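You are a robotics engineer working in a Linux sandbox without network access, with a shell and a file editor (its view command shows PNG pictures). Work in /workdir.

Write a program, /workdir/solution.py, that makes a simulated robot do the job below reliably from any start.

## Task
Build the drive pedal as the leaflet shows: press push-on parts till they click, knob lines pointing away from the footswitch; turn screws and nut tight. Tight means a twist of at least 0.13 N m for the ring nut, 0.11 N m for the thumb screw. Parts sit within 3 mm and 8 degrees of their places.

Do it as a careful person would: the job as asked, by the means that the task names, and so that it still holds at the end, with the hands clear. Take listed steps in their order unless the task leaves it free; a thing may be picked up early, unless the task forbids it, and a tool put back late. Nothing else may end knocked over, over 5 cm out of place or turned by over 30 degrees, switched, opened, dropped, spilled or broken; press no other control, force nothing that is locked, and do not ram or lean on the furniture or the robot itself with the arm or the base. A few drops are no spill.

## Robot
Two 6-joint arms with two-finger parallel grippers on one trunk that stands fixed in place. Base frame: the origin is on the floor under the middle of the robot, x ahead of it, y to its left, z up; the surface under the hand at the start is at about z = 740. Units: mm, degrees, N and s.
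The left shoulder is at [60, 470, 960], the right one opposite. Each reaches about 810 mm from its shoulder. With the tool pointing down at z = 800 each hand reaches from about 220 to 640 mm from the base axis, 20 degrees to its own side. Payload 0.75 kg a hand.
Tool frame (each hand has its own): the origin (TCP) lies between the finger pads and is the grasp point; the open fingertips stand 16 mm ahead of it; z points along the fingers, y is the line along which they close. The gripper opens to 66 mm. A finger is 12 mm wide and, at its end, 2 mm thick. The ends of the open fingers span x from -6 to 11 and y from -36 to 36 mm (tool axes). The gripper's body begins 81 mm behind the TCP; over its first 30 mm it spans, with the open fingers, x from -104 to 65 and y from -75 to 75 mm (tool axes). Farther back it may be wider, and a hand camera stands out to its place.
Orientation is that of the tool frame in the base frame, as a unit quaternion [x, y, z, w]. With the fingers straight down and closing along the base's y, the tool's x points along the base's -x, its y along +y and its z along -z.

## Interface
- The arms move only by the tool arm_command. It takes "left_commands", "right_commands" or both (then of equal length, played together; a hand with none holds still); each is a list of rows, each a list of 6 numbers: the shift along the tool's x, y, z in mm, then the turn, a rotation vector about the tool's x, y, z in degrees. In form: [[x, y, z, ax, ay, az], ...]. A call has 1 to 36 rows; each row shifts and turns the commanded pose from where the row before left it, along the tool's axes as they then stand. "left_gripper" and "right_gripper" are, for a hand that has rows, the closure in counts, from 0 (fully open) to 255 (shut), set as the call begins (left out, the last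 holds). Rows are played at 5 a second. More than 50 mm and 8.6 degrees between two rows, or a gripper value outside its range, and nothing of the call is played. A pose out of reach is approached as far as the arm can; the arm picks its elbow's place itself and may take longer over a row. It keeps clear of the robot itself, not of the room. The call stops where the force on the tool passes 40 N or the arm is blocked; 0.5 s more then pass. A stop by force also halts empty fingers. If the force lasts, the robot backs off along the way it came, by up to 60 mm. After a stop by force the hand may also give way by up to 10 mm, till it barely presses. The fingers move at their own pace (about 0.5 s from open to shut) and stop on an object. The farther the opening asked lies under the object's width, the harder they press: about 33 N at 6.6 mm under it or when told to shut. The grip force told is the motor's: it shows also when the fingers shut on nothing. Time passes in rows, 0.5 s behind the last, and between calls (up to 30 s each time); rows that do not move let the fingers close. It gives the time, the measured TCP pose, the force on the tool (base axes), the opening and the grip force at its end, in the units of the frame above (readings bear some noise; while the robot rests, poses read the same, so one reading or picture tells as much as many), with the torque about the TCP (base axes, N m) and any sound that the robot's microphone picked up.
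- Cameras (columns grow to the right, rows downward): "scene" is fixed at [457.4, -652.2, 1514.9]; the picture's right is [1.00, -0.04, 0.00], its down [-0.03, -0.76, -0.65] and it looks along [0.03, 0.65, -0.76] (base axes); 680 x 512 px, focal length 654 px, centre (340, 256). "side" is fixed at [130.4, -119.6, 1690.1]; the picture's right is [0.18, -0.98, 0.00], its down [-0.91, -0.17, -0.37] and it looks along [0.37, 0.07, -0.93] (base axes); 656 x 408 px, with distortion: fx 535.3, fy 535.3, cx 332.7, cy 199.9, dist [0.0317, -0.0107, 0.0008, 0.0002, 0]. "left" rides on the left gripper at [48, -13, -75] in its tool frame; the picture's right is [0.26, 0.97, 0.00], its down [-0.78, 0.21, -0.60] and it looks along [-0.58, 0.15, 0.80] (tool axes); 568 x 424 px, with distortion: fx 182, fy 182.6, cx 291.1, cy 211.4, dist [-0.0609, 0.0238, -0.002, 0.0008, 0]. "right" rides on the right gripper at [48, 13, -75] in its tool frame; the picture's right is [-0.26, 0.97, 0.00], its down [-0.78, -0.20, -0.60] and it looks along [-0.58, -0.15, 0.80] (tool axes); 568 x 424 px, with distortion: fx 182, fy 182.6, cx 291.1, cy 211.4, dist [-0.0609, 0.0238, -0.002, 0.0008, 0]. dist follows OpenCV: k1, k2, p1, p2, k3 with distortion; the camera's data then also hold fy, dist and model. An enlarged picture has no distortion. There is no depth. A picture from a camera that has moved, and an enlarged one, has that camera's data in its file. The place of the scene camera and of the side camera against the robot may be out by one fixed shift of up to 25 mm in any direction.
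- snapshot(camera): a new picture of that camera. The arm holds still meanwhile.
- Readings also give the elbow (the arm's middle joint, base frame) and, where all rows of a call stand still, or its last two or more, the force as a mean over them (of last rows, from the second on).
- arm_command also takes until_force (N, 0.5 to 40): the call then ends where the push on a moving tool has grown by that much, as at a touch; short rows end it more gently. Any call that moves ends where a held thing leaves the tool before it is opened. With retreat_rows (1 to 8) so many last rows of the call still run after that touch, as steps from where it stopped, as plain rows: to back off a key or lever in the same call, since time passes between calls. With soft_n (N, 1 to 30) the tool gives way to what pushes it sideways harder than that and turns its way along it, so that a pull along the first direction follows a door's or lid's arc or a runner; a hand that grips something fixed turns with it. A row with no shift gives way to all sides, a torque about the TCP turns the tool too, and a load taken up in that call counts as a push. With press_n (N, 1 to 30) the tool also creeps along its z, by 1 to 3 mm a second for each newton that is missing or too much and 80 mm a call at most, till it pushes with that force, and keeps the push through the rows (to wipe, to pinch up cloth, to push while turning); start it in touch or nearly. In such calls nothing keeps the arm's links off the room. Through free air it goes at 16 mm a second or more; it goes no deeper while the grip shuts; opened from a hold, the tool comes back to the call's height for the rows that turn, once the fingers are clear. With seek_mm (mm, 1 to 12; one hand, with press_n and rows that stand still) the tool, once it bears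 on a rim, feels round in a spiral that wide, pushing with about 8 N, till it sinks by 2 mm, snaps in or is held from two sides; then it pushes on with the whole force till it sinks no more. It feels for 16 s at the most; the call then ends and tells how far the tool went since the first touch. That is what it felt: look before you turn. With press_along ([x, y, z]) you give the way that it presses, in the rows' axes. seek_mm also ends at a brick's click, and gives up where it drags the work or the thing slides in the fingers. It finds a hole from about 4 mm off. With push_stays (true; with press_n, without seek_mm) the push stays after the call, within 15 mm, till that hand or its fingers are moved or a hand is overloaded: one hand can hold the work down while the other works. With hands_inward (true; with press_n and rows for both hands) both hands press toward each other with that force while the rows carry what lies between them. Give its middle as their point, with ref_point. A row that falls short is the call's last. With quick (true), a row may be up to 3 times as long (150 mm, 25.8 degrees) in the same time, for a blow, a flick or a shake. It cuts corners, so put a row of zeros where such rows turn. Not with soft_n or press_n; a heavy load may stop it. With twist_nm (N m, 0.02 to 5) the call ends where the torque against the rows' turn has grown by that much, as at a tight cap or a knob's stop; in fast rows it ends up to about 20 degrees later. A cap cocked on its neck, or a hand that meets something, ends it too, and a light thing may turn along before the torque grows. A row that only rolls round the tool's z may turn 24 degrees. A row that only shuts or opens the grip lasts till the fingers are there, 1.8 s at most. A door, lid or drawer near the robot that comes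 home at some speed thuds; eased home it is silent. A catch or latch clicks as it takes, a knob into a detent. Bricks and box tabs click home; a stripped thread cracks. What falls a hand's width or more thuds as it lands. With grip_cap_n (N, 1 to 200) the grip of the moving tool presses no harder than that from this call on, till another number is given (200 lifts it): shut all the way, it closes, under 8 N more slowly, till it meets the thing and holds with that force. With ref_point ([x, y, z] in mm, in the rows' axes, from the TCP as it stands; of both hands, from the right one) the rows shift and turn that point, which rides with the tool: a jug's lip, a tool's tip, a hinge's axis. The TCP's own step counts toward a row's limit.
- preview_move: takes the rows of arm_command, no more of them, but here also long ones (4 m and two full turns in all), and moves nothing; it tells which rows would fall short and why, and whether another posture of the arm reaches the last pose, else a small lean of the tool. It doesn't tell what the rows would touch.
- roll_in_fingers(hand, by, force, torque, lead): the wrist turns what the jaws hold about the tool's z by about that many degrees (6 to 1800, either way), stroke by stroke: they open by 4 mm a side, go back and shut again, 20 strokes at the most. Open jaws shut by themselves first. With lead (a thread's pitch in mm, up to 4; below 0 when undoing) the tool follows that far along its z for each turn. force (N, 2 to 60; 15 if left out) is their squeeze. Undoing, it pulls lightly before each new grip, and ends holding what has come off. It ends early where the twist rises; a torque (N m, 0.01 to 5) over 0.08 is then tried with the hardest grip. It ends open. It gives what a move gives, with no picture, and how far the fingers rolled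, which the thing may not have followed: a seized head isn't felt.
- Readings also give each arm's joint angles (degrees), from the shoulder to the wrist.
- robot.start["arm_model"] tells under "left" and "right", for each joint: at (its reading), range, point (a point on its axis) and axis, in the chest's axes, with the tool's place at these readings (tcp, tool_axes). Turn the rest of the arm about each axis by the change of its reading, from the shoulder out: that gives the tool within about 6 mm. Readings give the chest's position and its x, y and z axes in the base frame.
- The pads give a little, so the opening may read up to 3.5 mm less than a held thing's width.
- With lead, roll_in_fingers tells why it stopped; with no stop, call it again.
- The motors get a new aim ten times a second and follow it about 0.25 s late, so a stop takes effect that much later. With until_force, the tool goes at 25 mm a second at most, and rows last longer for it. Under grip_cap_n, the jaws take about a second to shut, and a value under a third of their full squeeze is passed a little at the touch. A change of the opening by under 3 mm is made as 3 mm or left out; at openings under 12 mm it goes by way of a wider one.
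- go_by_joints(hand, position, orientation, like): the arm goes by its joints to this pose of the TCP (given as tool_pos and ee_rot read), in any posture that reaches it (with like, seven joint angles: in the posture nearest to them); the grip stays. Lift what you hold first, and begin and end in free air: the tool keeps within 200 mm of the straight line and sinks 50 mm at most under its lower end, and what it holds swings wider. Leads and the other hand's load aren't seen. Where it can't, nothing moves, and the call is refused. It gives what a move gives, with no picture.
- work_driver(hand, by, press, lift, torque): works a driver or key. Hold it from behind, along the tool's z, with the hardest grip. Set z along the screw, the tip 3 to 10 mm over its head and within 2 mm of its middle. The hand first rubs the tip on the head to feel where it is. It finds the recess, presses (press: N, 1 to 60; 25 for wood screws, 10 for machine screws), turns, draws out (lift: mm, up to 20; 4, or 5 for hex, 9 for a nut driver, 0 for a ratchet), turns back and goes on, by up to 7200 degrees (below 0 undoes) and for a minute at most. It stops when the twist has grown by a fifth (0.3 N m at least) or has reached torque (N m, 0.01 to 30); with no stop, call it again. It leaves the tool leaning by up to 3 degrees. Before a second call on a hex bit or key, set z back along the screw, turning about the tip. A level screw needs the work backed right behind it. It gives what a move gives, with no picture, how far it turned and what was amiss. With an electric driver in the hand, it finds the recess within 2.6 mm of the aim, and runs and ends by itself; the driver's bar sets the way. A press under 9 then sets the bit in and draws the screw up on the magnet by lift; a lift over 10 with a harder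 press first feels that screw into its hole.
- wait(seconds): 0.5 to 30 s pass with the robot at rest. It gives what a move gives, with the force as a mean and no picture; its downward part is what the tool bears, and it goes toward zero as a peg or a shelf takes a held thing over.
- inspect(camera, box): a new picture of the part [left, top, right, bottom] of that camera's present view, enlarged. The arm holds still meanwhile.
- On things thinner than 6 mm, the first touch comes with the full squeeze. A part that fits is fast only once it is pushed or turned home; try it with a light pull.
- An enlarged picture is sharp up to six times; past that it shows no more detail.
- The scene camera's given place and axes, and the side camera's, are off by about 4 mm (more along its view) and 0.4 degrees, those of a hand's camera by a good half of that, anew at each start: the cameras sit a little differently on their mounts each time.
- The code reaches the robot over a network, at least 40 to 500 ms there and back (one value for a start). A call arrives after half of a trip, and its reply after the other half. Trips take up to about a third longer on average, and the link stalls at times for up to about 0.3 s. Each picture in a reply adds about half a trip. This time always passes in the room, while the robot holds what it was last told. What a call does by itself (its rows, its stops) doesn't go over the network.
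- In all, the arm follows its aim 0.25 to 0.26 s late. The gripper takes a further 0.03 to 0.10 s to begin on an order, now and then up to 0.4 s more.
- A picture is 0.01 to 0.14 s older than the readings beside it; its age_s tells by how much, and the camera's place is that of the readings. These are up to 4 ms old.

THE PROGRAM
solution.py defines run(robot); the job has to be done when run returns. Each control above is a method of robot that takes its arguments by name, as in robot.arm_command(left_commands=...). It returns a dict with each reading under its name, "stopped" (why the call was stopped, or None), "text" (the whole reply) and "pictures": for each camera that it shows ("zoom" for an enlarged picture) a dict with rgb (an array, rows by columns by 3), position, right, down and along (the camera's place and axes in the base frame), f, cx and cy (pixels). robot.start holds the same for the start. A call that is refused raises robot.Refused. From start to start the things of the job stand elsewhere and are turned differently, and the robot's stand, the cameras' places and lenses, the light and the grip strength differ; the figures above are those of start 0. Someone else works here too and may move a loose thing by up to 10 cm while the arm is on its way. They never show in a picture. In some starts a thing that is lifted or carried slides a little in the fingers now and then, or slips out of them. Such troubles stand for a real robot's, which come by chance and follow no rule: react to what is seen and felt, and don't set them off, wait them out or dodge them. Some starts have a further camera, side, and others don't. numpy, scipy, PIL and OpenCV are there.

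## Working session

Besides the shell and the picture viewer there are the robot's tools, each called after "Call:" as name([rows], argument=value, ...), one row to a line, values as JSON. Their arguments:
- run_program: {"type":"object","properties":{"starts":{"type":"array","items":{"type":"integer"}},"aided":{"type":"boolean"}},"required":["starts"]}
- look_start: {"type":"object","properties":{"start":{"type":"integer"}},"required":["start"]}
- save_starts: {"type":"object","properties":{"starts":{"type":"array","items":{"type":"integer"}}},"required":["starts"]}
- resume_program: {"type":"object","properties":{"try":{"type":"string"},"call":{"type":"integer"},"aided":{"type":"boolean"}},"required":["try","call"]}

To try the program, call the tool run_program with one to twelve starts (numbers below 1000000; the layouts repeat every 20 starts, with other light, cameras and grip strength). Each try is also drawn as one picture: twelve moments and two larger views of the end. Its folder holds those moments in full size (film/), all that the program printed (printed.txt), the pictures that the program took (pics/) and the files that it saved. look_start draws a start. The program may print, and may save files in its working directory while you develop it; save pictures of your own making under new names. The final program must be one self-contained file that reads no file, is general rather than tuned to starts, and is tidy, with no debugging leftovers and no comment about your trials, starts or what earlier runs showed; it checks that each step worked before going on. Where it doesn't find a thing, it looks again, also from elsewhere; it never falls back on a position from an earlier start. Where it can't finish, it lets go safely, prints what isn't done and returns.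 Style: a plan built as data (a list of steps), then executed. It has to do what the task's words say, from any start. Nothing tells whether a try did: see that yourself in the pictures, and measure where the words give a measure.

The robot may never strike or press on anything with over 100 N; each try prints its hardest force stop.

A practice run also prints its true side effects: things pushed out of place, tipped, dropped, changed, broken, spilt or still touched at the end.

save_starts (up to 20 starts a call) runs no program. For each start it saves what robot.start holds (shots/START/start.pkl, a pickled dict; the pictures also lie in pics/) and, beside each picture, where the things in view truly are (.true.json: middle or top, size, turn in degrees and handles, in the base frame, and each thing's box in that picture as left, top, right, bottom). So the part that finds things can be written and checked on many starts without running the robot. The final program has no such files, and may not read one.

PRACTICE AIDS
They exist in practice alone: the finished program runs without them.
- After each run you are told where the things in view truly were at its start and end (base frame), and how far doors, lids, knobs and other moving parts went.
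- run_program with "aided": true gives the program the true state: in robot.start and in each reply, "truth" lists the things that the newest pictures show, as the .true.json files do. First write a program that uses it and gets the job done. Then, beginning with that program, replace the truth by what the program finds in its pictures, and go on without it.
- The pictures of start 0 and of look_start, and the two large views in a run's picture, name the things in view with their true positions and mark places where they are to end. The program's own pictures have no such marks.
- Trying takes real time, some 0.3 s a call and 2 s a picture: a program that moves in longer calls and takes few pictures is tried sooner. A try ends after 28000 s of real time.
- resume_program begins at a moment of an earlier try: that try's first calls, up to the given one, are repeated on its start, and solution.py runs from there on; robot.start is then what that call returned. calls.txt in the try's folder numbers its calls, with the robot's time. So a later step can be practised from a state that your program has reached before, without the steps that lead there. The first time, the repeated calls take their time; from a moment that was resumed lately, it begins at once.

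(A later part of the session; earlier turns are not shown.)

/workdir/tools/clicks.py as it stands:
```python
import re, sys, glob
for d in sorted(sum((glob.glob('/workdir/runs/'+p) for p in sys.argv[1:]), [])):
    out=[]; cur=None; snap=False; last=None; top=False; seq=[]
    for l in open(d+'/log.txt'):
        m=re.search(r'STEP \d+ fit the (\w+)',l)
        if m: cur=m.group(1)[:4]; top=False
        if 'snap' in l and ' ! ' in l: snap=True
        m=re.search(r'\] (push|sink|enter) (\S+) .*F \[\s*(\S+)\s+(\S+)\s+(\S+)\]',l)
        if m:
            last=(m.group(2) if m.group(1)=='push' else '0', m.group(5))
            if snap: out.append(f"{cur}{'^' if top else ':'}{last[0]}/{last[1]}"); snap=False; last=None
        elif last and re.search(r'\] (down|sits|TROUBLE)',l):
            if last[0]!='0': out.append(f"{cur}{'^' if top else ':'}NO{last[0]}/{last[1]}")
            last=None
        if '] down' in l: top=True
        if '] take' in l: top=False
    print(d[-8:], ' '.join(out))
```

```bash
cd /workdir; cat dev/search.py
```

```text
from find import *  # DEV
import devlog  # DEV


# ---------------------------------------------------------------- looking for the parts

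TABLE_GRID = [np.array([x, y, MAT_TOP]) for k, y in enumerate(range(-400, 201, 120))
              for x in (330, 450, 570, 690)[::(-1) ** k]]
RINGS = [radius * along(angle) for radius, step in ((0, 360), (95, 60), (190, 30)) for angle in range(0, 360, step)]


class Part(Body):
    """One of the kit's things. Once it is in its seat, it rides on what bears that; it is fast when it is home."""

    def __init__(self, world, kind, pose):
        super().__init__(world, kind.name, None, pose, [0], kind.shape)
        self.kind, self.footing = kind, 0.0
        world.parts.append(self)
        self.lay(pose)

    @property
    def big(self):
        return self.shape.reach > 40

    def lay(self, pose, doubt=(3.5, 7)):
        mat = self.world.mat
        aboard = (np.abs(apply(inverse(mat.pose) @ pose, self.shape.middle)[:2]) < mat.shape.high[:2]).all()
        self.put(mat if aboard else None, pose, doubt)
        self.known, self.misses, self.seat, self.fast, self.lined = True, 0, None, False, False


def parts_of(world, name):
    return [part for part in world.parts if part.known and part.name == name]


def missing(world, kinds):
    return [kind for kind in kinds if len(parts_of(world, kind.name)) < kind.count]


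def arms_for(world, point):
    """The arms on whose side the point lies."""
    return [arm for arm in world.arms if point[1] * np.sign(arm.shoulder[1]) > -130]


def register(world, view, *others):
    """Fits the view to the big things in it, and counts against those that it does not show where they should be."""
    held = [arm.held for arm in world.arms]
    bodies = [world.mat, world.plate] + [part for part in world.parts if part.known and part.big and part not in held + [*others]]
    world.last = ''  # DEV
    devlog.keep(world, view, others) if others else None  # DEV
    shares = world.fit(view, bodies + [*others])
    for body in bodies:
        if body in shares and (shares[body] >= MATCH or shares[body] < 0.28):
            body.misses = 0 if shares[body] >= MATCH else body.misses + 1
    note(world, view, world.last)  # DEV
    return shares


def glance(world, point, distance, radius, arms=None, **wishes):
    view = behold(arms or arms_for(world, point), point, distance, radius, **wishes)
    register(world, view)
    return view


def lock_on(world, view, bodies, poses, doubt):
    """Tries poses for the first of the bodies, and keeps the one from which most edges match."""
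    best = (0, None)
    for pose in poses:
        bodies[0].put(None, pose, doubt)
        sighted = world.sighted(view, bodies)
        if sighted:
            matched, (_, _, step, _) = world.trial(view, sighted)
            merit = np.dot(matched - 0.2, [entry[3] for entry in sighted.values()])
            if merit > best[0]:
                best = merit, shifted(pose, step[:3] * (1, 1, 0))
    bodies[0].put(None, poses[0] if best[1] is None else best[1], doubt)
    shares = world.fit(view, bodies)
    return bodies[0] in shares and sorted(shares.values())[-2:][0] >= MATCH


def find_mat(world):
    """Finds the work mat by the base plate on it, or by the shell once that covers the plate."""
    fitted = [part for part in world.parts if part.seat and part.big]
    kind, expected = KINDS['shell' if any(part.name == 'shell' for part in fitted) else 'plate'], world.mat.pose
    for ring, arm in zip(RINGS, itertools.cycle(world.arms[::-1])):
        point = expected[:3, 3] + ring
        view = behold([arm], point, 310, 250, way=(0.4, -0.3 * np.sign(arm.shoulder[1]), -1))
        poses = [frame((*pose[:2, 3], MAT_TOP), rz(wrap(heading(pose[:3, 0]), 180)))
                 for pose in guesses(view, kind, point + (12 if kind.name == 'shell' else 5) * EZ, 130, 5)]
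        world.plate.attach(world.mat, np.eye(4), [0.7, 0.7, 0.05, 0.05, 0.05, 0.4])
        found = lock_on(world, view, [world.mat, world.plate, *fitted], [expected, *poses], [12, 12, 0.1, 0.02, 0.02, 2.5])
        note(world, view, 'mat ' + world.last)  # DEV
        if found:
            world.mat.misses = world.plate.misses = 0
            return
    raise Trouble('the work mat is not to be seen')


def measure_mat(world):
    """Finds the mat, and looks at it with both hands."""
    for part in world.parts:
        if not part.seat:
            part.loosen([1.5, 0.5])
    find_mat(world)
    for arm in world.arms[::-1]:
        side = np.sign(arm.shoulder[1])
        for y, distance, radius, way in ((20, 310, 260, (0.1, -0.5 * side, -1)), (80, 240, 190, (0.6, 0.1 * side, -1))):
            glance(world, apply(world.mat.pose, (0, side * y, 0)), distance, radius, [arm], way=way)


def find_leaflet(world):
    """Finds the leaflet's stand, so that the hands keep off it."""
    for y in (-170, -260, -80):
        view = behold(world.arms[1:], np.array([700, y, 780.0]), 260, 200, way=(1, 0.5, -1))
        register(world, view)
        poses = [frame((685, y, TABLE + 1)) for y in range(-120, 121, 20)]
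        found = lock_on(world, view, [world.leaflet], poses, [10, 10, 0.5, 0.1, 0.5, 2])
        note(world, view, 'leaflet ' + world.last)  # DEV
        if found:
            return
    raise Trouble('the leaflet is not to be seen')


def spot_big(world, view, kind, point, radius):
    """Whether the one part of this kind is in the view near the point, and still there when seen from other sides."""
    found = Scene(world, view).recognise([kind], point, radius)
    if not found or found[0] < 0.3:
        return False
    part = next((part for part in world.parts if part.kind is kind), None) or Part(world, kind, found[2])
    part.lay(found[2], (4, 4))
    part.footing = 0.0
    return locate(world, part)


def find_big(world, kind, centre):
    """Finds the shell, the circuit board or the battery in wide views, or in closer ones of patches of its colour."""
    for ring in RINGS[:7] + [1.3 * ring for ring in RINGS[7:]]:
        point = np.array([*(centre + 1.2 * ring)[:2].clip((280, -420), (650, 260)), MAT_TOP + 5])
        view = glance(world, point, 270, 110 + 0.6 * kind.shape.reach)
        if spot_big(world, view, kind, point, 60):
            return
        for patch in colour_patches(view, kind, point):
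            with contextlib.suppress(Trouble):
                if spot_big(world, glance(world, patch, 100 + 1.5 * kind.shape.reach, 2 * kind.shape.reach), kind, patch, 15):
                    return
    raise Trouble(f'the {kind.name} is not to be seen')


def scan(world, view):
    """Enters the new parts that a view shows clearly; gives the other strange places, with merit and likely kind."""
    scene, leads, tried = Scene(world, view), [], []
    scale = view.scale(view.on_level((view.width / 2, view.height / 2), MAT_TOP))
    spots = scene.spots(scale)
    while spots:
        tried.append(spots.pop(0))
        merit, kind, pose = scene.recognise(SMALL, tried[-1], 11, missing(world, SMALL)) or (0, None, None)
        place = apply(pose, kind.shape.middle) if kind else tried[-1]
        if any(norm((place - part.middle)[:2]) < 0.6 * part.shape.reach + 1 for part in world.parts if part.known and not part.big):
            continue
        if kind and merit > (0.21 if scale > 5 and missing(world, [kind]) else 0.55):
            scene.explain(Part(world, kind, pose))
            world.fit(view, world.parts[-1:])
            spots = [spot for spot in scene.spots(scale) if all(norm(spot - other) > 6 for other in tried)]
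            note(world, view, f'new {kind.name} {merit:.2f} {place.round()}')  # DEV
        else:
            leads.append((merit - 0.1 * (place[2] > MAT_TOP + 12), kind, place))
    return leads


def follow_leads(world, leads, kinds, least, most):
    """Looks closely at the most promising of the strange places, while parts of these kinds are missing."""
    for _ in range(most):
        lacking = missing(world, kinds)
        leads[:] = [lead for lead in leads if all(norm(lead[2] - part.middle) > 9 for part in world.parts if part.known)]
        leads.sort(key=lambda lead: lead[0] if lead[1] in lacking else 0.2 * min(lead[0], 0.3))
        if not lacking or not leads or (leads[-1][0] if leads[-1][1] in lacking else 0) < least:
            return
        place = leads.pop()[2]
        leads[:] = [lead for lead in leads if norm(lead[2] - place) > 15]
        with contextlib.suppress(Trouble):
            scan(world, glance(world, place, 130, 32))


def review(world, kinds):
    """While parts of these kinds are missing, looks anew at the loose ones, lest one was taken for another."""
    loose = [part for part in world.parts if part.known and not part.seat and part.shape.reach < 25]
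    for part in sorted(loose, key=lambda part: part.kind.count - len(parts_of(world, part.name))):
        with contextlib.suppress(Trouble):
            if missing(world, kinds):
                view = glance(world, part.middle, 130, 32)
                part.known = False
                scan(world, view)
                part.known = all(norm(other.middle - part.middle) > 7 for other in world.parts if other.known)


def survey(world, kinds, points, thorough=False):
    """Looks over these places, and then over the whole table from other sides, till all of the kinds are found."""
    for way, shift in ((-EZ, 0), ((0.5, 0.3, -1), (-50, 60, 0)), ((-0.3, -0.4, -1), (30, -50, 0))):
        leads = []
        for point in points:
            if not thorough and not missing(world, kinds):
                return
            with contextlib.suppress(Trouble):
                leads += scan(world, glance(world, point, 200, 85, way=way))
            follow_leads(world, leads, kinds, 0.2, 0 if thorough else 2)
        follow_leads(world, leads, kinds, -1, 14)
        review(world, kinds)
        points, thorough = [point + shift for point in TABLE_GRID], False
    if missing(world, kinds):
        raise Trouble(f'a {missing(world, kinds)[0].name} is not to be seen')


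def search(world, kind):
    """Finds a missing part, beginning where one of its kind was last."""
    centre = [world.mat.middle, *[part.middle for part in world.parts if part.kind is kind and not part.known]][-1]
    if kind.shape.reach > 25:
        find_big(world, kind, centre)
    else:
        points = [np.array([*(centre + ring)[:2], MAT_TOP]) for ring in RINGS]
        survey(world, [kind], [point for point in points if 240 < point[0] < 740 and -500 < point[1] < 300])


def read_line(view, part):
    """Turns a knob's pose so that its x runs along the line on its top, if the view shows that."""
    if part.name == 'knob' and angle_between(part.pose[:3, 2], view.eye - part.middle) < 65:
        line = knob_line(view, part.pose)
        say('line', line)  # DEV
        if line is not None:
            part.local, part.lined = part.local @ frame(rotation=rz(line)), True


def observe(world, view, part):
    """Fits a part in a close view, and settles which end is its foot. False if it is not there, None if that is unclear."""
    kind, share = part.kind, register(world, view, part).get(part)
    if share is None or share < MATCH:
        return None if share is None or share > 0.33 else False
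    if kind.marked and not part.seat:
        veils = world.veils(view, part)
        for sign, pose in ((1, part.pose), (-1, flipped(part.shape, part.pose))):
            racked = pose[2, 2] > 0.8 and any(norm(apply(world.mat.pose, seat) - pose[:3, 3]) < 6 for seat in kind.seats)
            part.footing += sign * (foot_marks(view, veils, kind, pose) + 3 * racked)
        if part.footing < 0:
            part.local, part.footing = flipped(part.shape, part.local), -part.footing
            part.loosen([0.5, 2])
            world.fit(view, [part])
    read_line(view, part)
    return True


def locate(world, part, arms=None):
    """Measures a loose part from two sides or more. False, and the part is forgotten, if it is not there."""
    kind, ways, good, misses = part.kind, [], 0, 0
    distance, radius = (190, 1.05 * part.shape.reach) if part.big else (125, part.shape.reach + 14)
    part.loosen([1, 3] if kind.round else [1, 1])
    part.lined = False
    for attempt in range(6):
        unsure = kind.marked and part.footing < 1 and not part.seat
        if good >= 2 and not unsure and (part.lined or part.name != 'knob' or part.pose[2, 2] < 0.9):
            return True
        way = -EZ + part.pose[:3, 2] * (1, 1, 0) * (-1) ** attempt * (unsure and attempt > 0)
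        view = behold(arms or arms_for(world, part.middle), part.middle, distance, radius, way=way, unlike=ways[-2:], but=[part])
        ways.append(part.middle - view.eye)
        if observe(world, view, part):
            good += 1
            continue
        part.known = False
        found = Scene(world, view).recognise([kind], part.middle, 14)
        if found and found[0] > 0.15:
            part.lay(found[2])
            part.footing = 0.0
            good = int(bool(observe(world, view, part)))
        else:
            misses += 1
            part.known = misses < 2
            if not part.known:
                return False
    part.known = good >= 2
    return part.known


def get_bearings(world):
    """Calibrates the hands and their cameras on the things themselves, and finds all the parts."""
    for arm in world.arms:
        arm.anchor(arm.postures(rest_pose(arm)))
        arm.grip(30)
        world.fit(arm.look(apply(arm.pose, (0, 0, -14)), 24), arm.fingers)
        arm.grip(FULL_OPENING)
    measure_mat(world)
    world.home = world.mat.pose
    for name, x, y in (('shell', 0, 100), ('board', 0, 186), ('battery', -100, 235)):
        if missing(world, [KINDS[name]]):
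            find_big(world, KINDS[name], apply(world.mat.pose, (x, y, 0)))
    find_leaflet(world)
    survey(world, SMALL, TABLE_GRID, thorough=True)


def make_world(robot):
    world = World()
    world.arms = [Arm(robot, world, side) for side in ('left', 'right')]
    world.mat = Body(world, 'mat', None, frame((520, -60, MAT_TOP)), [0], mat_shape())
    world.plate = Body(world, 'plate', world.mat, np.eye(4), [0], plate_shape())
    world.leaflet = Body(world, 'leaflet', None, frame((670, 0, TABLE)), [0], leaflet_shape())
    return world
```

```bash
cd /workdir; cat dev/models.py; cat dev/world.py
```

```text
from shape import *  # DEV


# ---------------------------------------------------------------- the kit and the hands

TABLE, MAT_TOP = 740.0, 749.0
RACK_HOLES = [(85, -70 - 38 * i, 12.1) for i in range(6)]
SCREW_HOLES = [(15, -203, 14), (15, -249, 14)]
PEGS = [(15, -90, 8), (15, -145, 8)]
POTS = [(26, 0), (47, -14.5), (47, 14.5)]


def mat_shape():
    s = Shape(3.0).block(-115, 115, -280, 280, -9, -0.4, 10)
    for sign in (-1, 1):
        s.block(sign * 106 - 5, sign * 106 + 5, -15, 15, 0, 4.5, 1, foot=False)
        s.block(sign * 45 - 4, sign * 45 + 4, 169, 203, 0, 8, 0.5, foot=False)
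        for side in (-1, 1):
            s.block(sign * 70 - 10, sign * 70 + 10, side * 37 - 5, side * 37 + 5, 0, 5.6, 1, foot=False)
    s.block(72, 98, -275, -55, 0, 12, 2).block(2, 28, -264, -188, 0, 13.9, 2)
    for hole in RACK_HOLES:
        s.circle(*hole, 2.6)
    for hole in SCREW_HOLES:
        s.circle(*hole, 2.85)
    for x, y, z in PEGS:
        s.core(x, y, 8, 0, z).core(x, y, 5.5, 0, z + 4)
    return s


def plate_shape():
    s = Shape().block(-100, 100, -31, 31, 0, 6.8, 5, foot=False)
    for x in (-90, 90):
        s.circle(x, 0, 6.85, 2.8)
    for x, y in [(-37, -19), (-37, 19), (2, -9), (2, 9), (68, -19), (68, 19), (72, 0)]:
        s.rod(x, y, 3.45, 7.2, 13, 0.5)
    for x, y in [(-37, 19), (72, 0)]:
        s.rod(x, y, 1.75, 13, 21, 0.7, foot=False)
    for x in (-77.3, -48.7):
        s.block(x - 0.75, x + 0.75, -16, 16, 7.1, 11.5)
    return s.block(-74, -52, -26.5, -25.05, 7.1, 20).block(-74, -52, 25.05, 26.5, 7.1, 12.8)


def board_shape():
    s = Shape().block(-61, 61, -25, 25, 0, 2, 2, foot=False)
    for x in (-26, -1):
        for y in (-18, 0, 18):
            s.rod(x, y, 5.52, 2.3, 6.9).circle(x, y, 7.1, 2.5)
    s.circle(57, 0, 2, 2.13).circle(-52, 19, 2, 2.13)
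    s.rod(-49, 0, 9, 2.4, 25, 0.6).rod(-49, 0, 5.9, 25.1, 37.5, 0.5).rod(-49, 0, 4.4, 37.5, 48.8, 0.9, foot=False)
    for x, y in POTS:
        s.rod(x, y, 6.9, 2.4, 15.8, 0.5).rod(x, y, 2.96, 15.8, 40.8, 0.95, foot=False)
    return s


def shell_shape():
    s = Shape().block(-80.8, 80.8, -29, 29, 0, 33.8, 4)
    for sign in (-1, 1):
        s.block(sign * 90 - 9, sign * 90 + 9, -15, 15, 0, 2.5, 2, foot=False).circle(sign * 90, 0, 2.6, 3.25)
    s.circle(-34, 0, 33.9, 6.37).circle(-11, 0, 33.9, 4.2)
    for x, y in POTS:
        s.circle(x + 15, y, 33.9, 3.6)
    return s


def battery_shape():
    s = Shape(1.2).block(-13, 13, -22, 24, 0, 17, 1)
    for x in (-13, 13):
        s.line((x, -10, 0), (x, -10, 17))
        for y in (-22, 24):
            s.line((x, y, 1), (x, y, 16))
    for z in (0, 17):
        s.line((-13, -10, z), (13, -10, z))
    return s.box(-10, 10, -24, -22, 5, 12)


def transistor_shape():
    return Shape(0.7).rod(0, 0, 5.1, 0, 0.8).rod(0, 0, 4.57, 0.8, 11.9, 1, foot=False).core(0, 0, 2.2, -4.6, 0)


def capacitor_shape():
    return Shape(0.7).rod(0, 0, 5.17, 1, 15, 1).circle(0, 0, 0, 4.15).core(0, 0, 4.15, 0, 1).core(0, 0, 2.2, -4.6, 0)


def lamp_shape():
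    return Shape(0.7).rod(0, 0, 4.12, 0.1, 13.6).rod(0, 0, 3.5, 13.6, 23, 1.5, foot=False).core(0, 0, 2.2, -4.6, 0)


def screw_shape():
    head = Shape(0.7).rod(0, 0, 7.92, 0.5, 11.3, top=False).circle(0, 0, 11.9, 7.35).core(0, 0, 7.35, 0, 11.9)
    return head.core(0, 0, 2.5, -6.4, 0).core(0, 0, 1.5, -7.9, 0)


def washer_shape():
    return Shape(1.0).rod(0, 0, 11, 0.2, 2.7).circle(0, 0, 3, 6.4)


def nut_shape():
    return Shape(1.0).rod(0, 0, 9.5, 0, 8).circle(0, 0, 8, 6.25)


def knob_shape():
    return Shape(0.9).rod(0, 0, 8.86, 0.1, 17, 0.95)


def cap_shape():
    return Shape(1.0).rod(0, 0, 10.95, 0, 9.3).core(0, 0, 5, 9.3, 11)


def finger_section(depth):
    """The x and y bounds of a finger, so far behind its tip; y counts from the tip's inner edge."""
    return -4.9 - 0.37 * depth, 5 + 0.197 * depth, -0.12 + 0.102 * depth, 1.4 + 0.448 * depth


def finger_corners(depth, side):
    x0, x1, y0, y1 = finger_section(depth)
    return np.array([(x, side * y, -depth) for x, y in ((x0, y0), (x1, y0), (x1, y1), (x0, y1))])


def finger_shape(side):
    tip, knee = finger_corners(0, side), finger_corners(53, side)
    s = Shape(0.7).hull(np.vstack([tip, knee])).line(tip[0], tip[1]).line(tip[2], tip[3])
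    for k in range(4):
        s.line(tip[k], finger_corners(38, side)[k])
    return s.hull(np.vstack([knee, grid((-30, 25), (5.6 * side, 32 * side), (-62, -97))]))


def palm_shape():
    s = Shape().box(-45, 40, -75, 75, -130, -96).box(-108, -45, -36, 36, -150, -96).box(40, 62, -45, 45, -130, -96)
    return s.box(-60, 50, -50, 50, -215, -130)


def room_shape():
    """The table, the robot's own trunk, and the table's far corners, where other things lie."""
    s = Shape().box(130, 950, -660, 540, TABLE - 40, TABLE).box(-100, 197, -700, 700, TABLE, 848)
    return s.box(490, 950, 295, 540, TABLE, 815).box(490, 950, -660, -485, TABLE, 815)


def leaflet_shape():
    s, up = Shape(5.0), unit((149, 0, 258))
    for rise in (0, 96, 184, 270, 299):
        s.line(rise * up - 208 * EY, rise * up + 208 * EY)
    for y in (-212, -101.5, 0, 101.5, 212):
        s.line(8 * up + y * EY, 270 * up + y * EY)
    return s.hull([corner + y * EY for corner in (0 * up, 299 * up, 180 * EX) for y in (-212, 212)])
from vis import *  # DEV
from devlog import note, say  # DEV


# ---------------------------------------------------------------- what is known of the poses

MATCH = 0.45


class Body:
    """A frame that rides on its parent. Its place there is six numbers of the world's estimate."""

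    def __init__(self, world, name, parent, local, doubt, shape=None):
        self.world, self.name, self.shape = world, name, shape
        self.index = slice(len(world.cover), len(world.cover) + 6)
        world.cover = np.pad(world.cover, (0, 6))
        world.bodies.append(self)
        self.known, self.misses, self.seat = True, 0, None
        self.attach(parent, local, doubt)

    def attach(self, parent, local, doubt):
        """Sets the place anew, with standard errors along and about the parent's axes."""
        self.parent, self.local = parent, np.array(local, float)
        self.world.cover[self.index] = self.world.cover[:, self.index] = 0
        self.loosen(doubt)

    def put(self, parent, pose, doubt):
        self.attach(parent, pose if parent is None else inverse(parent.pose) @ pose, doubt)

    def loosen(self, doubt):
        self.world.cover[self.index, self.index] += np.diag(np.square(np.repeat(doubt, 6 // len(doubt))))

    @property
    def pose(self):
        return self.local if self.parent is None else self.parent.pose @ self.local

    @property
    def middle(self):
        return apply(self.pose, self.shape.middle)

    def slopes(self, pivot):
        """The body's shift at the pivot and its turn, for each number of the estimate."""
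        if self.parent is None:
            slopes, axes = np.zeros((6, len(self.world.cover))), np.eye(3)
        else:
            slopes, axes = self.parent.slopes(pivot), self.parent.pose[:3, :3]
        swing = np.cross(axes.T, pivot - self.pose[:3, 3]).T * DEG
        slopes[:, self.index] = np.block([[axes, swing], [np.zeros((3, 3)), axes]])
        return slopes

    def correct(self, step):
        self.local = nudged(self.local, step)


def blur_floor(outline, ray):
    """The covariance below which one picture cannot tell the pose of a thing with this outline."""
    size = math.sqrt((outline ** 2).sum(1).mean())
    return block_diag(0.08 ** 2 * np.eye(3) + np.outer(ray, ray) * (0.12 / size) ** 2, (0.03 + 4 / size) ** 2 * np.eye(3))


class World:
    """All poses, the arms' errors and the cameras' mounts, as one Gaussian estimate."""

    def __init__(self):
        self.cover, self.bodies, self.arms, self.parts = np.zeros((0, 0)), [], [], []
        self.clicked = False
        self.room = Body(self, 'room', None, np.eye(4), [0], room_shape())
        self.verbose, self.views, self.last = 1, [], ''  # DEV

    def hear(self, reply):
        for sound in re.findall('snap|click|pop', reply.get('heard', '')):
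            self.clicked = sound != 'pop'
        for arm in self.arms:
            arm.read(reply)
        return reply

    def fade(self, body, keep, doubt):
        """Lets a small error that changes with the posture become partly unknown again."""
        body.local = nudged(np.eye(4), keep * difference(body.local, np.eye(4)))
        self.cover[body.index] *= keep
        self.cover[:, body.index] *= keep
        body.loosen(doubt * math.sqrt(1 - keep * keep))

    def solids(self, *but):
        return [body for body in self.bodies if body.shape is not None and body.known and body not in but]

    def standing(self, *but):
        """The solids other than these, the hands, what they hold, and what is fitted to that."""
        moving = [*but, *[body for arm in self.arms for body in (arm.hand, *arm.fingers, arm.held)]]
        return self.solids(*moving, *[part for part in self.parts if part.seat and part.parent in moving and not part.parent.seat])

    def veils(self, view, *but):
        """What may hide an edge in this view; the fingers with a margin, but not the camera's own mount."""
        return [(body.shape, inverse(body.pose), 0.6 if body.shape.hulls else -0.15) for body in self.solids(self.room, *but)
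                if body.shape.clearance(apply(inverse(body.pose), view.eye[None]), 12.0) >= 12]

    def doubt(self, body, other, pivot):
        """The covariance of one body's shift and turn against another."""
        slopes = body.slopes(pivot) - other.slopes(pivot)
        return slopes @ self.cover @ slopes.T

    def learn(self, slopes, cover, step, learnt):
        """Takes in that the motion with these slopes and this covariance was found to be the step."""
        gain = self.cover @ slopes.T
        change = gain @ np.linalg.solve(cover, step)
        self.cover = self.cover - gain @ learnt @ np.linalg.solve(np.eye(len(step)) + cover @ learnt, gain.T)
        self.cover = (self.cover + self.cover.T) / 2
        for body in self.bodies:
            body.correct(change[body.index])
        for arm in self.arms:
            arm.joints.loosen([0.04 * norm(change[arm.joints.index])])

    def sighted(self, view, bodies):
        """For those of the bodies that the view shows: what a fit needs, their slopes and their least doubt."""
        found = {}
        for body in bodies:
            veils = self.veils(view, body)
            points = view.outline(body.shape, body.pose, veils)[0]
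            if len(points) >= 20:
                pivot = points.mean(0)
                found[body] = ((body.shape, body.pose, pivot, veils), body.slopes(pivot) - view.camera.slopes(pivot),
                               blur_floor(points - pivot, pivot - view.eye), len(points))
        return found

    def trial(self, view, sighted):
        """Fits the bodies together: how well each matched, and what would be learnt."""
        items, slopes, floors, _ = zip(*sighted.values())
        rows = np.vstack(slopes)
        cover = rows @ self.cover @ rows.T + block_diag(*floors)
        step, learnt, matched = fit_outlines(view, items, cover)
        surprise = step @ np.linalg.solve(cover, step)
        self.last = ' '.join(f'{b.name}:{m:.2f}/{norm(s[:3]):.1f}' for b, m, s in zip(sighted, matched, step.reshape(-1, 6))) + f' chi {surprise:.0f}'  # DEV
        return matched * (0.5 if surprise > 40 + 12 * len(items) else 1), (rows, cover, step, learnt)

    def fit(self, view, bodies):
        """Corrects the estimate by the bodies' edges in the view; tells for those in sight how well they matched."""
        sighted, shares = self.sighted(view, bodies), {}
        while sighted:
            matched, lesson = self.trial(view, sighted)
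            shares.update(zip(sighted, matched))
            if matched.min() >= MATCH:
                self.learn(*lesson)
                view.pose = view.camera.pose
                break
            del sighted[list(sighted)[matched.argmin()]]
        return shares
```

```bash
cd /workdir; ls runs | tail -30; python3 tools/clicks.py '052_*' 2>&1 | tail -40; cat tools/hues.py
```

```text
049_start134
049_start96
049_start97
049_start98
049_start99
050_start114
051_start104
051_start105
051_start107
051_start108
051_start109
051_start110
051_start111
051_start113
051_start115
051_start116
051_start117
051_start118
052_start108
052_start113
052_start117
052_start119
052_start120
052_start121
052_start122
052_start123
052_start124
052_start125
052_start126
052_start127
start108 tran:7/17 tran:4/10 tran:7/14 lamp:7/16 yell:7/18 blue:10/18 cap:NO28/19 cap^22/26 knob:19/20 knob:22/23 knob:25/25
start113 tran:10/20 tran:7/13 tran:10/19 lamp:16/19 yell:7/16 blue:0/8 cap:13/16 knob:34/30 knob:22/22 knob:25/25
start117 tran:7/18 tran:7/14 tran:7/16 lamp:19/18 yell:0/5 blue:7/15 cap:13/14 knob:16/18 knob:22/20 knob:22/20
start119 tran:10/19 tran:7/13 tran:4/11 lamp:7/16 yell:7/18 blue:7/16 cap:0/11 knob:19/18 knob:10/12 knob:25/26
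start120 tran:7/16 tran:7/14 tran:10/18 lamp:16/27 yell:0/5 blue:4/12 cap:NO28/24 cap^16/14 knob:28/28 knob:19/15 knob:22/23
start121 tran:4/10 tran:10/20 tran:4/10 lamp:10/12 yell:10/20 blue:7/18 cap:4/14 knob:25/27 knob:28/29 knob:19/20
start122 tran:0/5 tran:7/14 tran:7/19 lamp:10/20 yell:0/11 blue:4/12 cap:10/19 knob:22/23 knob:13/11 knob:25/25
start123 tran:7/15 tran:10/16 tran:7/18 lamp:16/16 yell:0/10 blue:4/13 cap:NO25/25 cap^19/22 knob:10/12 knob:19/20 knob:10/12
start124 tran:0/11 tran:7/18 tran:7/18 lamp:16/28 yell:7/19 blue:4/9 cap:13/16 knob:22/24 knob:7/13 knob:7/11
start125 
start126 tran:NO19/34 tran^7/12 tran:4/11 tran:4/11 lamp:16/17 yell:4/14 blue:7/14 cap:NO31/25 cap^19/22 knob:22/24 knob:37/30 knob:NO28/28 knob^NO31/35 knob^22/26
start127 tran:NO19/35 tran^7/10 tran:7/16 tran:10/22 lamp:10/20 yell:0/11 blue:4/9 cap:NO28/24 cap^22/26 knob:NO34/30
import sys, glob, re, collections; sys.path.insert(0,'/workdir/dev')
import build as M, devlog, numpy as np, cv2
rows=collections.defaultdict(list)
for d in sorted(glob.glob('/workdir/runs/'+sys.argv[1])):
    log={int(m.group(1)):m.group(2) for m in re.finditer(r'\] v(\d+) . (.*)',open(d+'/log.txt').read())}
    for f in sorted(glob.glob(d+'/k*.pkl')):
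        w,v,(p,)=devlog.again(f,vars(M))
        if p.seat or any(a.held is p for a in w.arms): continue
        m=re.search(p.name+r':([\d.]+)/([\d.]+)',log.get(int(f[-8:-4]),''))
        if not m or float(m.group(1))<.5: continue
        M.say=M.note=lambda *a:None
        w.fit(v,[p])
        pts=v.outline(p.shape,p.pose,[],400)[0]
        if len(pts)<10: continue
        c=cv2.convexHull(v.project(pts).astype(np.float32))[:,0]; mid=(c.min(0)+c.max(0))/2
        px=(mid+(c-mid)[:,None]*np.sqrt(np.linspace(.03,.88,10))[:,None]).reshape(-1,2)
        rgb=v.rgb.reshape(-1,3)[v.lookup(px)]+4.
        r,b=np.log(rgb[:,0]/rgb[:,1]),np.log(rgb[:,2]/rgb[:,1])
        rows[p.name].append((M.colour_share(v,p.kind,px),d[-3:],f[-8:-4],v.camera.name[0],np.median(r),np.median(b),np.median(rgb.mean(1))/v.brightness))
for k,rs in rows.items():
    rs.sort(); s=np.array([r[0] for r in rs])
    print(k,'need',M.KINDS[k].share,'n',len(s),'fail',(s<M.KINDS[k].share).sum(),'pct',np.percentile(s,[0,5,25,50]).round(2))
    print('    ',' | '.join('%.2f %s/%s%s r%.2f b%.2f l%.2f'%r for r in rs[:4]))
```

```bash
cd /workdir; cat dev/arm.py
```

```text
from world import *  # DEV
import devlog  # DEV


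# ---------------------------------------------------------------- the arms

SHOULDERS = {'left': np.array([60.0, 470, 960]), 'right': np.array([60.0, -470, 960])}
UPPER_ARM, FOREARM, WRIST_TO_TOOL = np.array([59.55, 0, 300]), 300.0, 199.7
TIP = frame((3.4, 0, 15))
LOWEST, HIGHEST = np.array([-165, -95, 24, -165, 16, -166.0]), np.array([165, 68.5, 165, 165, 120, 166.0])
SAG = np.array([0, 0.0029, 0.0015, 0.0027, 0.0027, 0])
STICKING = np.array([0.12, 0.45, 0.28, 0.08, 0.08, 0.08])
STIFFNESS = np.array([43, 265, 227, 78, 37, 10.4]) * 1000 * DEG
PACE = np.array([1.6, 1.6, 1.4, 0.9, 1, 0.7])
SLACK = np.array([0.2, 0.05])
FULL_OPENING = 66.0


class Trouble(Exception):
    """A step did not go as it should."""


def chain(shoulder, q):
    """A point and the axis of each joint, and the pose of the fingertips."""
    upper = rz(q[0]) @ ry(q[1])
    fore = upper @ ry(q[2] - 90)
    twisted = fore @ rx(q[3])
    tool = twisted @ ry(q[4]) @ rx(q[5]) @ ry(90)
    elbow = shoulder + upper @ UPPER_ARM
    wrist = elbow + FOREARM * fore[:, 0]
    points = np.array([shoulder, shoulder, elbow, wrist, wrist, wrist])
    axes = np.array([EZ, upper[:, 1], upper[:, 1], fore[:, 0], twisted[:, 1], tool[:, 2]])
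    return points, axes, frame(wrist + WRIST_TO_TOOL * tool[:, 2], tool) @ TIP


def jacobian(points, axes, pivot):
    return np.vstack([np.cross(axes, pivot - points).T * DEG, axes.T])


def postures(shoulder, poses):
    """The joint angles for fingertip poses; not a number where they are too far."""
    tools = np.asarray(poses) @ inverse(TIP)
    wrist = tools[..., :3, 3] - WRIST_TO_TOOL * tools[..., :3, 2] - shoulder
    waist, out, up = np.arctan2(wrist[..., 1], wrist[..., 0]), np.hypot(wrist[..., 0], wrist[..., 1]), wrist[..., 2]
    span, upper, crook = np.hypot(out, up), norm(UPPER_ARM), math.atan2(UPPER_ARM[0], UPPER_ARM[2])
    with np.errstate(invalid='ignore'):
        lift = np.arctan2(out, up) - np.arccos((upper ** 2 + span ** 2 - FOREARM ** 2) / (2 * upper * span)) - crook
        elbow = np.pi - np.arccos((upper ** 2 + FOREARM ** 2 - span ** 2) / (2 * upper * FOREARM)) + crook
    pitch = lift + elbow - np.pi / 2
    ahead = np.stack([np.cos(waist) * np.cos(pitch), np.sin(waist) * np.cos(pitch), -np.sin(pitch)], -1)
    aside = np.stack([-np.sin(waist), np.cos(waist), 0 * waist], -1)
    w = np.stack([ahead, aside, np.cross(ahead, aside)], -2) @ tools[..., :3, :3] @ ry(-90)
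    return np.stack([waist, lift, elbow, np.arctan2(w[..., 1, 0], -w[..., 2, 0]), np.arccos(w[..., 0, 0].clip(-1, 1)),
                     np.arctan2(w[..., 0, 1], w[..., 0, 2])], -1) / DEG


def leeway(q):
    """How many degrees these postures keep from the nearest limit."""
    return np.nan_to_num(np.minimum(q - LOWEST, HIGHEST - q).min(-1), nan=-90)


def between(start, end, share):
    return nudged(start, difference(end, start) * share)


def eased(length, stride):
    """The shares of a way for rows that start and end gently."""
    count = int(math.ceil(1.4 * length / stride + 0.01))
    even = np.arange(1, count + 1) / count
    return even - 0.7 * np.sin(2 * np.pi * even) / (2 * np.pi)


class Joints(Body):
    """The fingertips' pose by the motors' readings; its six numbers are the joints' zero errors."""

    def __init__(self, world, side):
        super().__init__(world, side + ' arm', None, np.eye(4), [1.5])
        self.shoulder, self.reading, self.zero = SHOULDERS[side], np.zeros(6), np.zeros(6)

    def slopes(self, pivot):
        slopes = np.zeros((6, len(self.world.cover)))
        slopes[:, self.index] = jacobian(self.points, self.axes, pivot)
        return slopes

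    def correct(self, step):
        self.zero = self.zero + step
        self.points, self.axes, self.local = chain(self.shoulder, self.reading + self.zero)


class Arm:
    """One arm with its gripper and camera. Its joints are soft and stick, so it steers them by their readings."""

    def __init__(self, robot, world, side):
        self.robot, self.world, self.side, self.shoulder = robot, world, side, SHOULDERS[side]
        self.signs = np.array([1, 1, 1, 1, 1, 1] if side == 'right' else [-1, 1, 1, -1, 1, -1])
        self.joints = Joints(world, side)
        self.hand = Body(world, side + ' hand', self.joints, np.eye(4), SLACK, palm_shape())
        self.fingers = [Body(world, side + ' finger', self.hand, np.eye(4), [0], finger_shape(k)) for k in (-1, 1)]
        self.gap, self.aim, self.trim, self.held = -1.0, None, np.zeros((3, 6)), None
        self.astray, self.pressing, self.move, self.played, self.failures = True, False, None, 0.0, []
        self.read(robot.start)
        self.lens = robot.start['pictures'][side]
        self.camera = Body(world, side + ' camera', self.hand, inverse(self.hand.pose) @ camera_pose(self.lens), [2.5, 0.25])

    @property
    def q(self):
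        return self.joints.reading

    @property
    def pose(self):
        return self.hand.pose

    def read(self, reply):
        """Takes the joint angles from a reply, sharpened by the tool's pose in it."""
        q = np.delete(reply[self.side + '_joint angles'], 2) * self.signs
        told = frame(reply[self.side + '_tool_pos'], Rotation.from_quat(reply[self.side + '_ee_rot']).as_matrix()) @ TIP
        points, axes, pose = chain(self.shoulder, q)
        slopes = jacobian(points, axes, pose[:3, 3])
        q = q + np.linalg.solve(slopes.T @ slopes + 2.5 * np.eye(6), slopes.T @ difference(told, pose))
        self.world.fade(self.hand, math.exp(-norm(q - self.q) / 40), SLACK)
        self.joints.reading, self.force = q, norm(reply[self.side + '_wrist_force'])
        self.twist = np.dot(reply[self.side + '_moment'], pose[:3, 2])
        self.joints.correct(np.zeros(6))
        if abs(reply[self.side + '_finger_gap'] - self.gap) > 0.25:
            self.gap = reply[self.side + '_finger_gap']
            for finger, k in zip(self.fingers, (-1, 1)):
                finger.attach(self.hand, frame((0, k * self.gap / 2, 0)), [0.03, 0.15, 0.03, 0.05, 0.05, 0.05])

    def postures(self, poses):
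        """The readings at which the fingertips truly have these poses."""
        return postures(self.shoulder, np.asarray(poses) @ inverse(self.hand.local)) - self.joints.zero

    def pose_at(self, q):
        return chain(self.shoulder, q + self.joints.zero)[2] @ self.hand.local

    def aim_for(self, q, ways=np.zeros(6, int), force=np.zeros(3)):
        """The aim that brings the joints to q from these sides, against their weight, friction and a force."""
        points, axes, pose = chain(self.shoulder, q)
        weight = np.cross(points[5] + 95 * axes[5] - points, -EZ)
        load = (axes * np.cross(pose[:3, 3] - points, force)).sum(1) / STIFFNESS - SAG * (axes * weight).sum(1)
        friction = STICKING + [0, 0.55 * abs(load[1]), 0, 0, 0, 0]
        return q + load + friction * ways + self.trim[ways, np.arange(6)]

    def aims_along(self, path, force=np.zeros(3)):
        """The aims that lead through the postures and then leave the joints free of strain."""
        steps = np.diff([self.q, *path], axis=0)
        ways = np.where(np.abs(steps) > 0.002, np.sign(steps), 0).astype(int)
        aims = [self.aim_for(q, way, force) for q, way in zip([self.q, *path], [ways[0], *ways])]
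        return aims + [aims[-1]] * 2, ways[-1]

    def rows(self, aims):
        """The rows of arm_command that lead through the aims."""
        rows, last = [], chain(self.shoulder, self.aim)[2] @ inverse(TIP)
        for aim in aims:
            start, end = last, chain(self.shoulder, aim)[2] @ inverse(TIP)
            step = difference(end, start)
            count = int(max(norm(step[:3]) / 49, norm(step[3:]) / 8.4)) + 1
            self.played += norm(step[:3]) + 2 * norm(step[3:])
            for k in range(1, count + 1):
                pose = between(start, end, k / count)
                row, last = inverse(last) @ pose, pose
                rows.append([float(value) for value in (*row[:3, 3], *turn_vector(row[:3, :3]))])
        self.aim, self.pressing = aims[-1], False
        return rows

    def play(self, aims, opening=None, **options):
        play({self: aims}, {self: opening}, **options)

    def anchor(self, q):
        """Goes by the joints to a posture, after which the aim is known again."""
        aim = self.aim_for(q)
        tool = chain(self.shoulder, aim)[2] @ inverse(TIP)
        self.world.hear(self.robot.go_by_joints(
            hand=self.side, position=tool[:3, 3].tolist(), orientation=Rotation.from_matrix(tool[:3, :3]).as_quat().tolist(),
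            like=np.insert(aim * self.signs, 2, 0).tolist()))
        self.aim, self.astray, self.played = aim, False, 0.0

    def refresh(self, limit=330.0):
        """Rows add up small errors in the aim; after so many mm of them, sets it anew."""
        if self.played > limit:
            with contextlib.suppress(self.robot.Refused):
                self.anchor(self.q)

    def regain(self):
        """After a stop, lifts the hand clear and makes its aim known again."""
        self.play(self.aims_along(self.straight(shifted(self.pose, 35 * EZ), 8))[0])
        self.anchor(self.q)

    def follow(self, path, opening=None, learn=True):
        aims, ways = self.aims_along(path)
        self.play([self.aim_for(self.q)] * (opening is not None) + aims + [self.aim_for(path[-1])], opening)
        if np.abs(path[-1] - self.q).max() > 4:
            self.astray = True
            say('lag', path[-1], self.q, path[0], len(path))  # DEV
            raise Trouble('the arm did not get to its place')
        if learn:
            miss = np.clip(path[-1] - self.q, -0.4, 0.4) * np.abs(ways)
            self.trim[ways, np.arange(6)] = np.clip(self.trim[ways, np.arange(6)] + 0.3 * miss, -0.45, 0.45)
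            self.trim[0] = (self.trim[1] + self.trim[-1]) / 2

    def straight(self, goal, stride=15.0, start=None):
        """The postures along the straight way of the fingertips."""
        start = self.pose if start is None else start
        step = difference(goal, start)
        path = self.postures([between(start, goal, share) for share in eased(max(norm(step[:3]), 3 * norm(step[3:])), stride)])
        if not leeway(path).min() > -6:
            raise Trouble('the way is out of reach')
        return list(path)

    def settle(self, goal, within=0.3, pivot=None, tries=4):
        """Corrects with as few joints as will do, till the pivot (or the fingertips) is within so many mm."""
        trim, scale, last = self.trim.copy(), np.array([1, 1, 0.6, 0.25, 0.25, 0.25]), np.inf
        self.refresh()
        for attempt in range(tries + 3):
            error = difference(goal, self.pose)
            point = self.pose[:3, 3] if pivot is None else apply(self.pose, pivot)
            error[:3] += np.cross(error[3:] * DEG, point - self.pose[:3, 3])
            size = norm(error * scale)
            if size < within or self.force > 25:
                return
            if size < 1.3 and attempt >= tries:
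                break
            if size > max(last + 0.3, 1.3):
                say('settle: refresh', attempt, error)  # DEV
                self.trim = trim.copy()
                self.refresh(0)
            last, slopes = size, jacobian(self.joints.points, self.joints.axes, point) * scale[:, None]
            best = (np.inf, None)
            for used in itertools.product((0, 1), repeat=6):
                part = slopes * used
                step = np.linalg.solve(part.T @ part + 1e-3 * np.eye(6), part.T @ (error * scale))
                cost = norm(error * scale - part @ step) ** 2 + np.dot(used, [0.06, 0.1, 0.06, 0.01, 0.01, 0.005])
                best = min(best, (cost, tuple(step)))
            self.follow([self.q + best[1]])
        self.trim = (self.trim + trim) / 2

    def go(self, goal, stride=15.0, within=None, opening=None, pivot=None):
        if within:
            self.refresh()
        self.follow(self.straight(goal, stride), opening)
        if within:
            self.settle(goal, within, pivot)

    def press(self, goal, force, step):
        """Sinks by a step towards the goal and leans on what is in the way; gives the height that is left."""
        target = shifted(goal, max(self.pose[2, 3] - goal[2, 3] - step, 0) * EZ)
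        before, end = self.postures([shifted(target, EZ), target])
        ways = np.where(np.abs(end - before) > 0.01, np.sign(end - before), 0).astype(int)
        first, last = self.aim if self.pressing else self.aim_for(self.q, ways), self.aim_for(end, ways, -force * EZ)
        self.play(list(np.linspace(first, last, int(np.abs((last - first) * PACE).max() / 0.5) + 3)) + [last] * 2)
        self.pressing = True
        return self.pose[2, 3] - goal[2, 3]

    def relax(self):
        """Takes the strain off the joints where they are."""
        end = self.aim_for(self.q)
        self.play(list(np.linspace(self.aim, end, int(np.abs((end - self.aim) * PACE).max() / 2) + 3)[1:]))

    def grip(self, opening, **options):
        """Sets the fingers and gives the gap that they come to."""
        self.play([self.aim] * 3, opening, **options)
        return self.gap

    def look(self, point, radius):
        """An enlarged picture of the surroundings of a point."""
        lens, local = self.lens, apply(inverse(self.camera.pose), point)
        matrix = np.array([[lens['f'], 0, lens['cx']], [0, lens.get('fy', lens['f']), lens['cy']], [0, 0, 1]])
        middle = cv2.projectPoints(local[None], np.zeros(3), np.zeros(3), matrix, np.array(lens.get('dist', np.zeros(5))))[0]
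        size = np.array(lens['rgb'].shape[1::-1])
        half = size / 2 * np.clip(2 * radius * lens['f'] / max(local[2], 20) / size[1], 1 / 6, 0.9)
        middle = np.clip(middle.ravel(), half + 1, size - half - 1)
        reply = self.robot.inspect(camera=self.side, box=np.r_[middle - half, middle + half].tolist())
        return View(reply['pictures']['zoom'], self.camera)


def play(aims, openings={}, **options):
    """Plays aims on one arm or both together."""
    rows = {arm: arm.rows(aims[arm]) for arm in aims}
    count, any_arm = max(map(len, rows.values())), next(iter(aims))
    for first in range(0, count, 36):
        orders = dict(options)
        for arm in rows:
            orders[arm.side + '_commands'] = (rows[arm] + [[0.0] * 6] * (count - len(rows[arm])))[first:first + 36]
            if openings.get(arm) is not None:
                orders[arm.side + '_gripper'] = int(np.clip(round(255 * (1 - openings[arm] / FULL_OPENING)), 0, 255))
        reply = any_arm.world.hear(any_arm.robot.arm_command(**orders))
        [devlog.trace(arm) for arm in rows]  # DEV
        if reply['stopped'] or 'out of reach' in reply['text']:
            for arm in rows:
                arm.aim, arm.astray = arm.aim_for(arm.q), True
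            raise Trouble(f"the arm was stopped ({reply['stopped'] or 'out of reach'})")
```

```bash
cd /workdir; grep -n "STEP" runs/052_start127/log.txt | tail -5; n=$(grep -n "STEP 19" runs/052_start127/log.txt | head -1 | cut -d: -f1); sed -n "$n,\$p" runs/052_start127/log.txt | grep -E "push|sits|amiss|down|TROUBLE|take|heard|sink" | head -70 | cut -c1-170
```

```text
726:[c1127 t2529 r3492 u215] STEP 15 fit the screw at (-90, 0) on the plate
922:[c1502 t3423 r4661 u341] STEP 16 fit the washer at (-49, 0) on the board
950:[c1538 t3503 r4754 u349] STEP 17 fit the nut at (-49, 0) on the board
1028:[c1709 t3886 r5239 u363] STEP 18 fit the cap at (-49, 0) on the board
1071:[c1759 t3983 r5381 u367] STEP 19 fit the knob at (26, 0) on the board
[c1763 t3992 r5388 u368] take knob right cost 0.00 z [-0. -0. -1.] [-0.01 -0.01 -1.  ] [-0. -0.  7.] [ 348.57 -263.27  759.02]
[c1781 t4031 r5430 u371] sink 3 -0.53 [-0.1  -0.17 -0.53 -0.02  0.03 -0.  ] F [3 2 4] model [-7 -5 12]
[c1782 t4031 r5431 u371] amiss -0.05
[c1783 t4034 r5436 u371] sink 3 0.66 [ 0.45  0.    0.66  0.04 -0.07 -0.01] F [3 2 9] model [-6 -4 13]
[c1784 t4036 r5440 u371] sink 3 0.66 [ 0.4   0.02  0.66  0.03 -0.08 -0.01] F [3 2 9] model [-6 -4 13]
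[c1785 t4037 r5443 u371] push 4 [ 0.92  0.33  0.54  0.12 -0.22 -0.  ] F [ 4  4 13] model [-6 -4 14]
[c1786 t4039 r5446 u371] push 7 [ 0.94  0.35  0.62  0.14 -0.25 -0.  ] F [-3 -2 10] model [-5 -3 16]
[c1787 t4041 r5450 u371] push 10 [ 0.96  0.16  0.41  0.2  -0.33 -0.05] F [ 9  6 15] model [-8 -6 17]
[c1788 t4043 r5454 u371] push 13 [ 0.79 -0.07  0.42  0.14 -0.43  0.04] F [ 6  5 17] model [-11  -7  19]
[c1789 t4044 r5458 u371] push 16 [ 0.59 -0.18  0.42  0.14 -0.42  0.04] F [ 2  2 17] model [-14 -10  23]
[c1790 t4046 r5462 u371] push 19 [ 0.59 -0.17  0.32  0.12 -0.42 -0.02] F [ 2  1 20] model [-17 -11  27]
[c1791 t4048 r5467 u371] push 22 [ 0.51 -0.24  0.21  0.07 -0.47 -0.08] F [ 6  4 25] model [-21 -14  31]
[c1792 t4050 r5471 u371] push 25 [ 0.47  0.01  0.11  0.17 -0.45 -0.05] F [ 9  6 28] model [-24 -16  36]
[c1793 t4052 r5476 u371] push 28 [ 0.27 -0.08 -0.3   0.17 -0.45 -0.05] F [ 2  1 30] model [-28 -19  40]
[c1794 t4054 r5480 u371] push 31 [-0.27 -0.64 -1.5   0.12 -0.38 -0.06] F [10  6 30] model [-35 -24  43]
[c1795 t4056 r5486 u371] push 34 [-1.35 -1.08 -4.3   0.07 -0.17  0.2 ] F [ 6  5 30] model [-41 -27  46]
[c1796 t4058 r5491 u371] down (2.651624383174789, -8.763496680330718e-06, 0.21454875169275772)
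[c1799 t4062 r5495 u371] sits knob 0.57 1.09 11.22 False
[c1803 t4074 r5504 u373] sits knob 0.58 1.30 11.35 False
[c1803 t4074 r5504 u373] TROUBLE the knob is not in its place
[c1806 t4084 r5510 u373] sits knob 0.58 1.30 11.35 False
[c1810 t4091 r5523 u381] take knob right cost 12.24 z [ 0.  0. -1.] [-0.01 -0.   -1.  ] [0. 0. 7.] [ 355.69 -420.93  761.35]
[c2301 t4918 r7716 u428] TROUBLE the knob does not go in
[c2308 t4939 r7734 u429] sits knob 0.58 1.29 11.36 False
[c2312 t4947 r7746 u435] take knob right cost 11.98 z [-0.17 -0.04 -0.98] [-0.15 -0.1  -0.98] [-0.5  -0.13  7.05] [ 412.32 -249.23  758.51]
```

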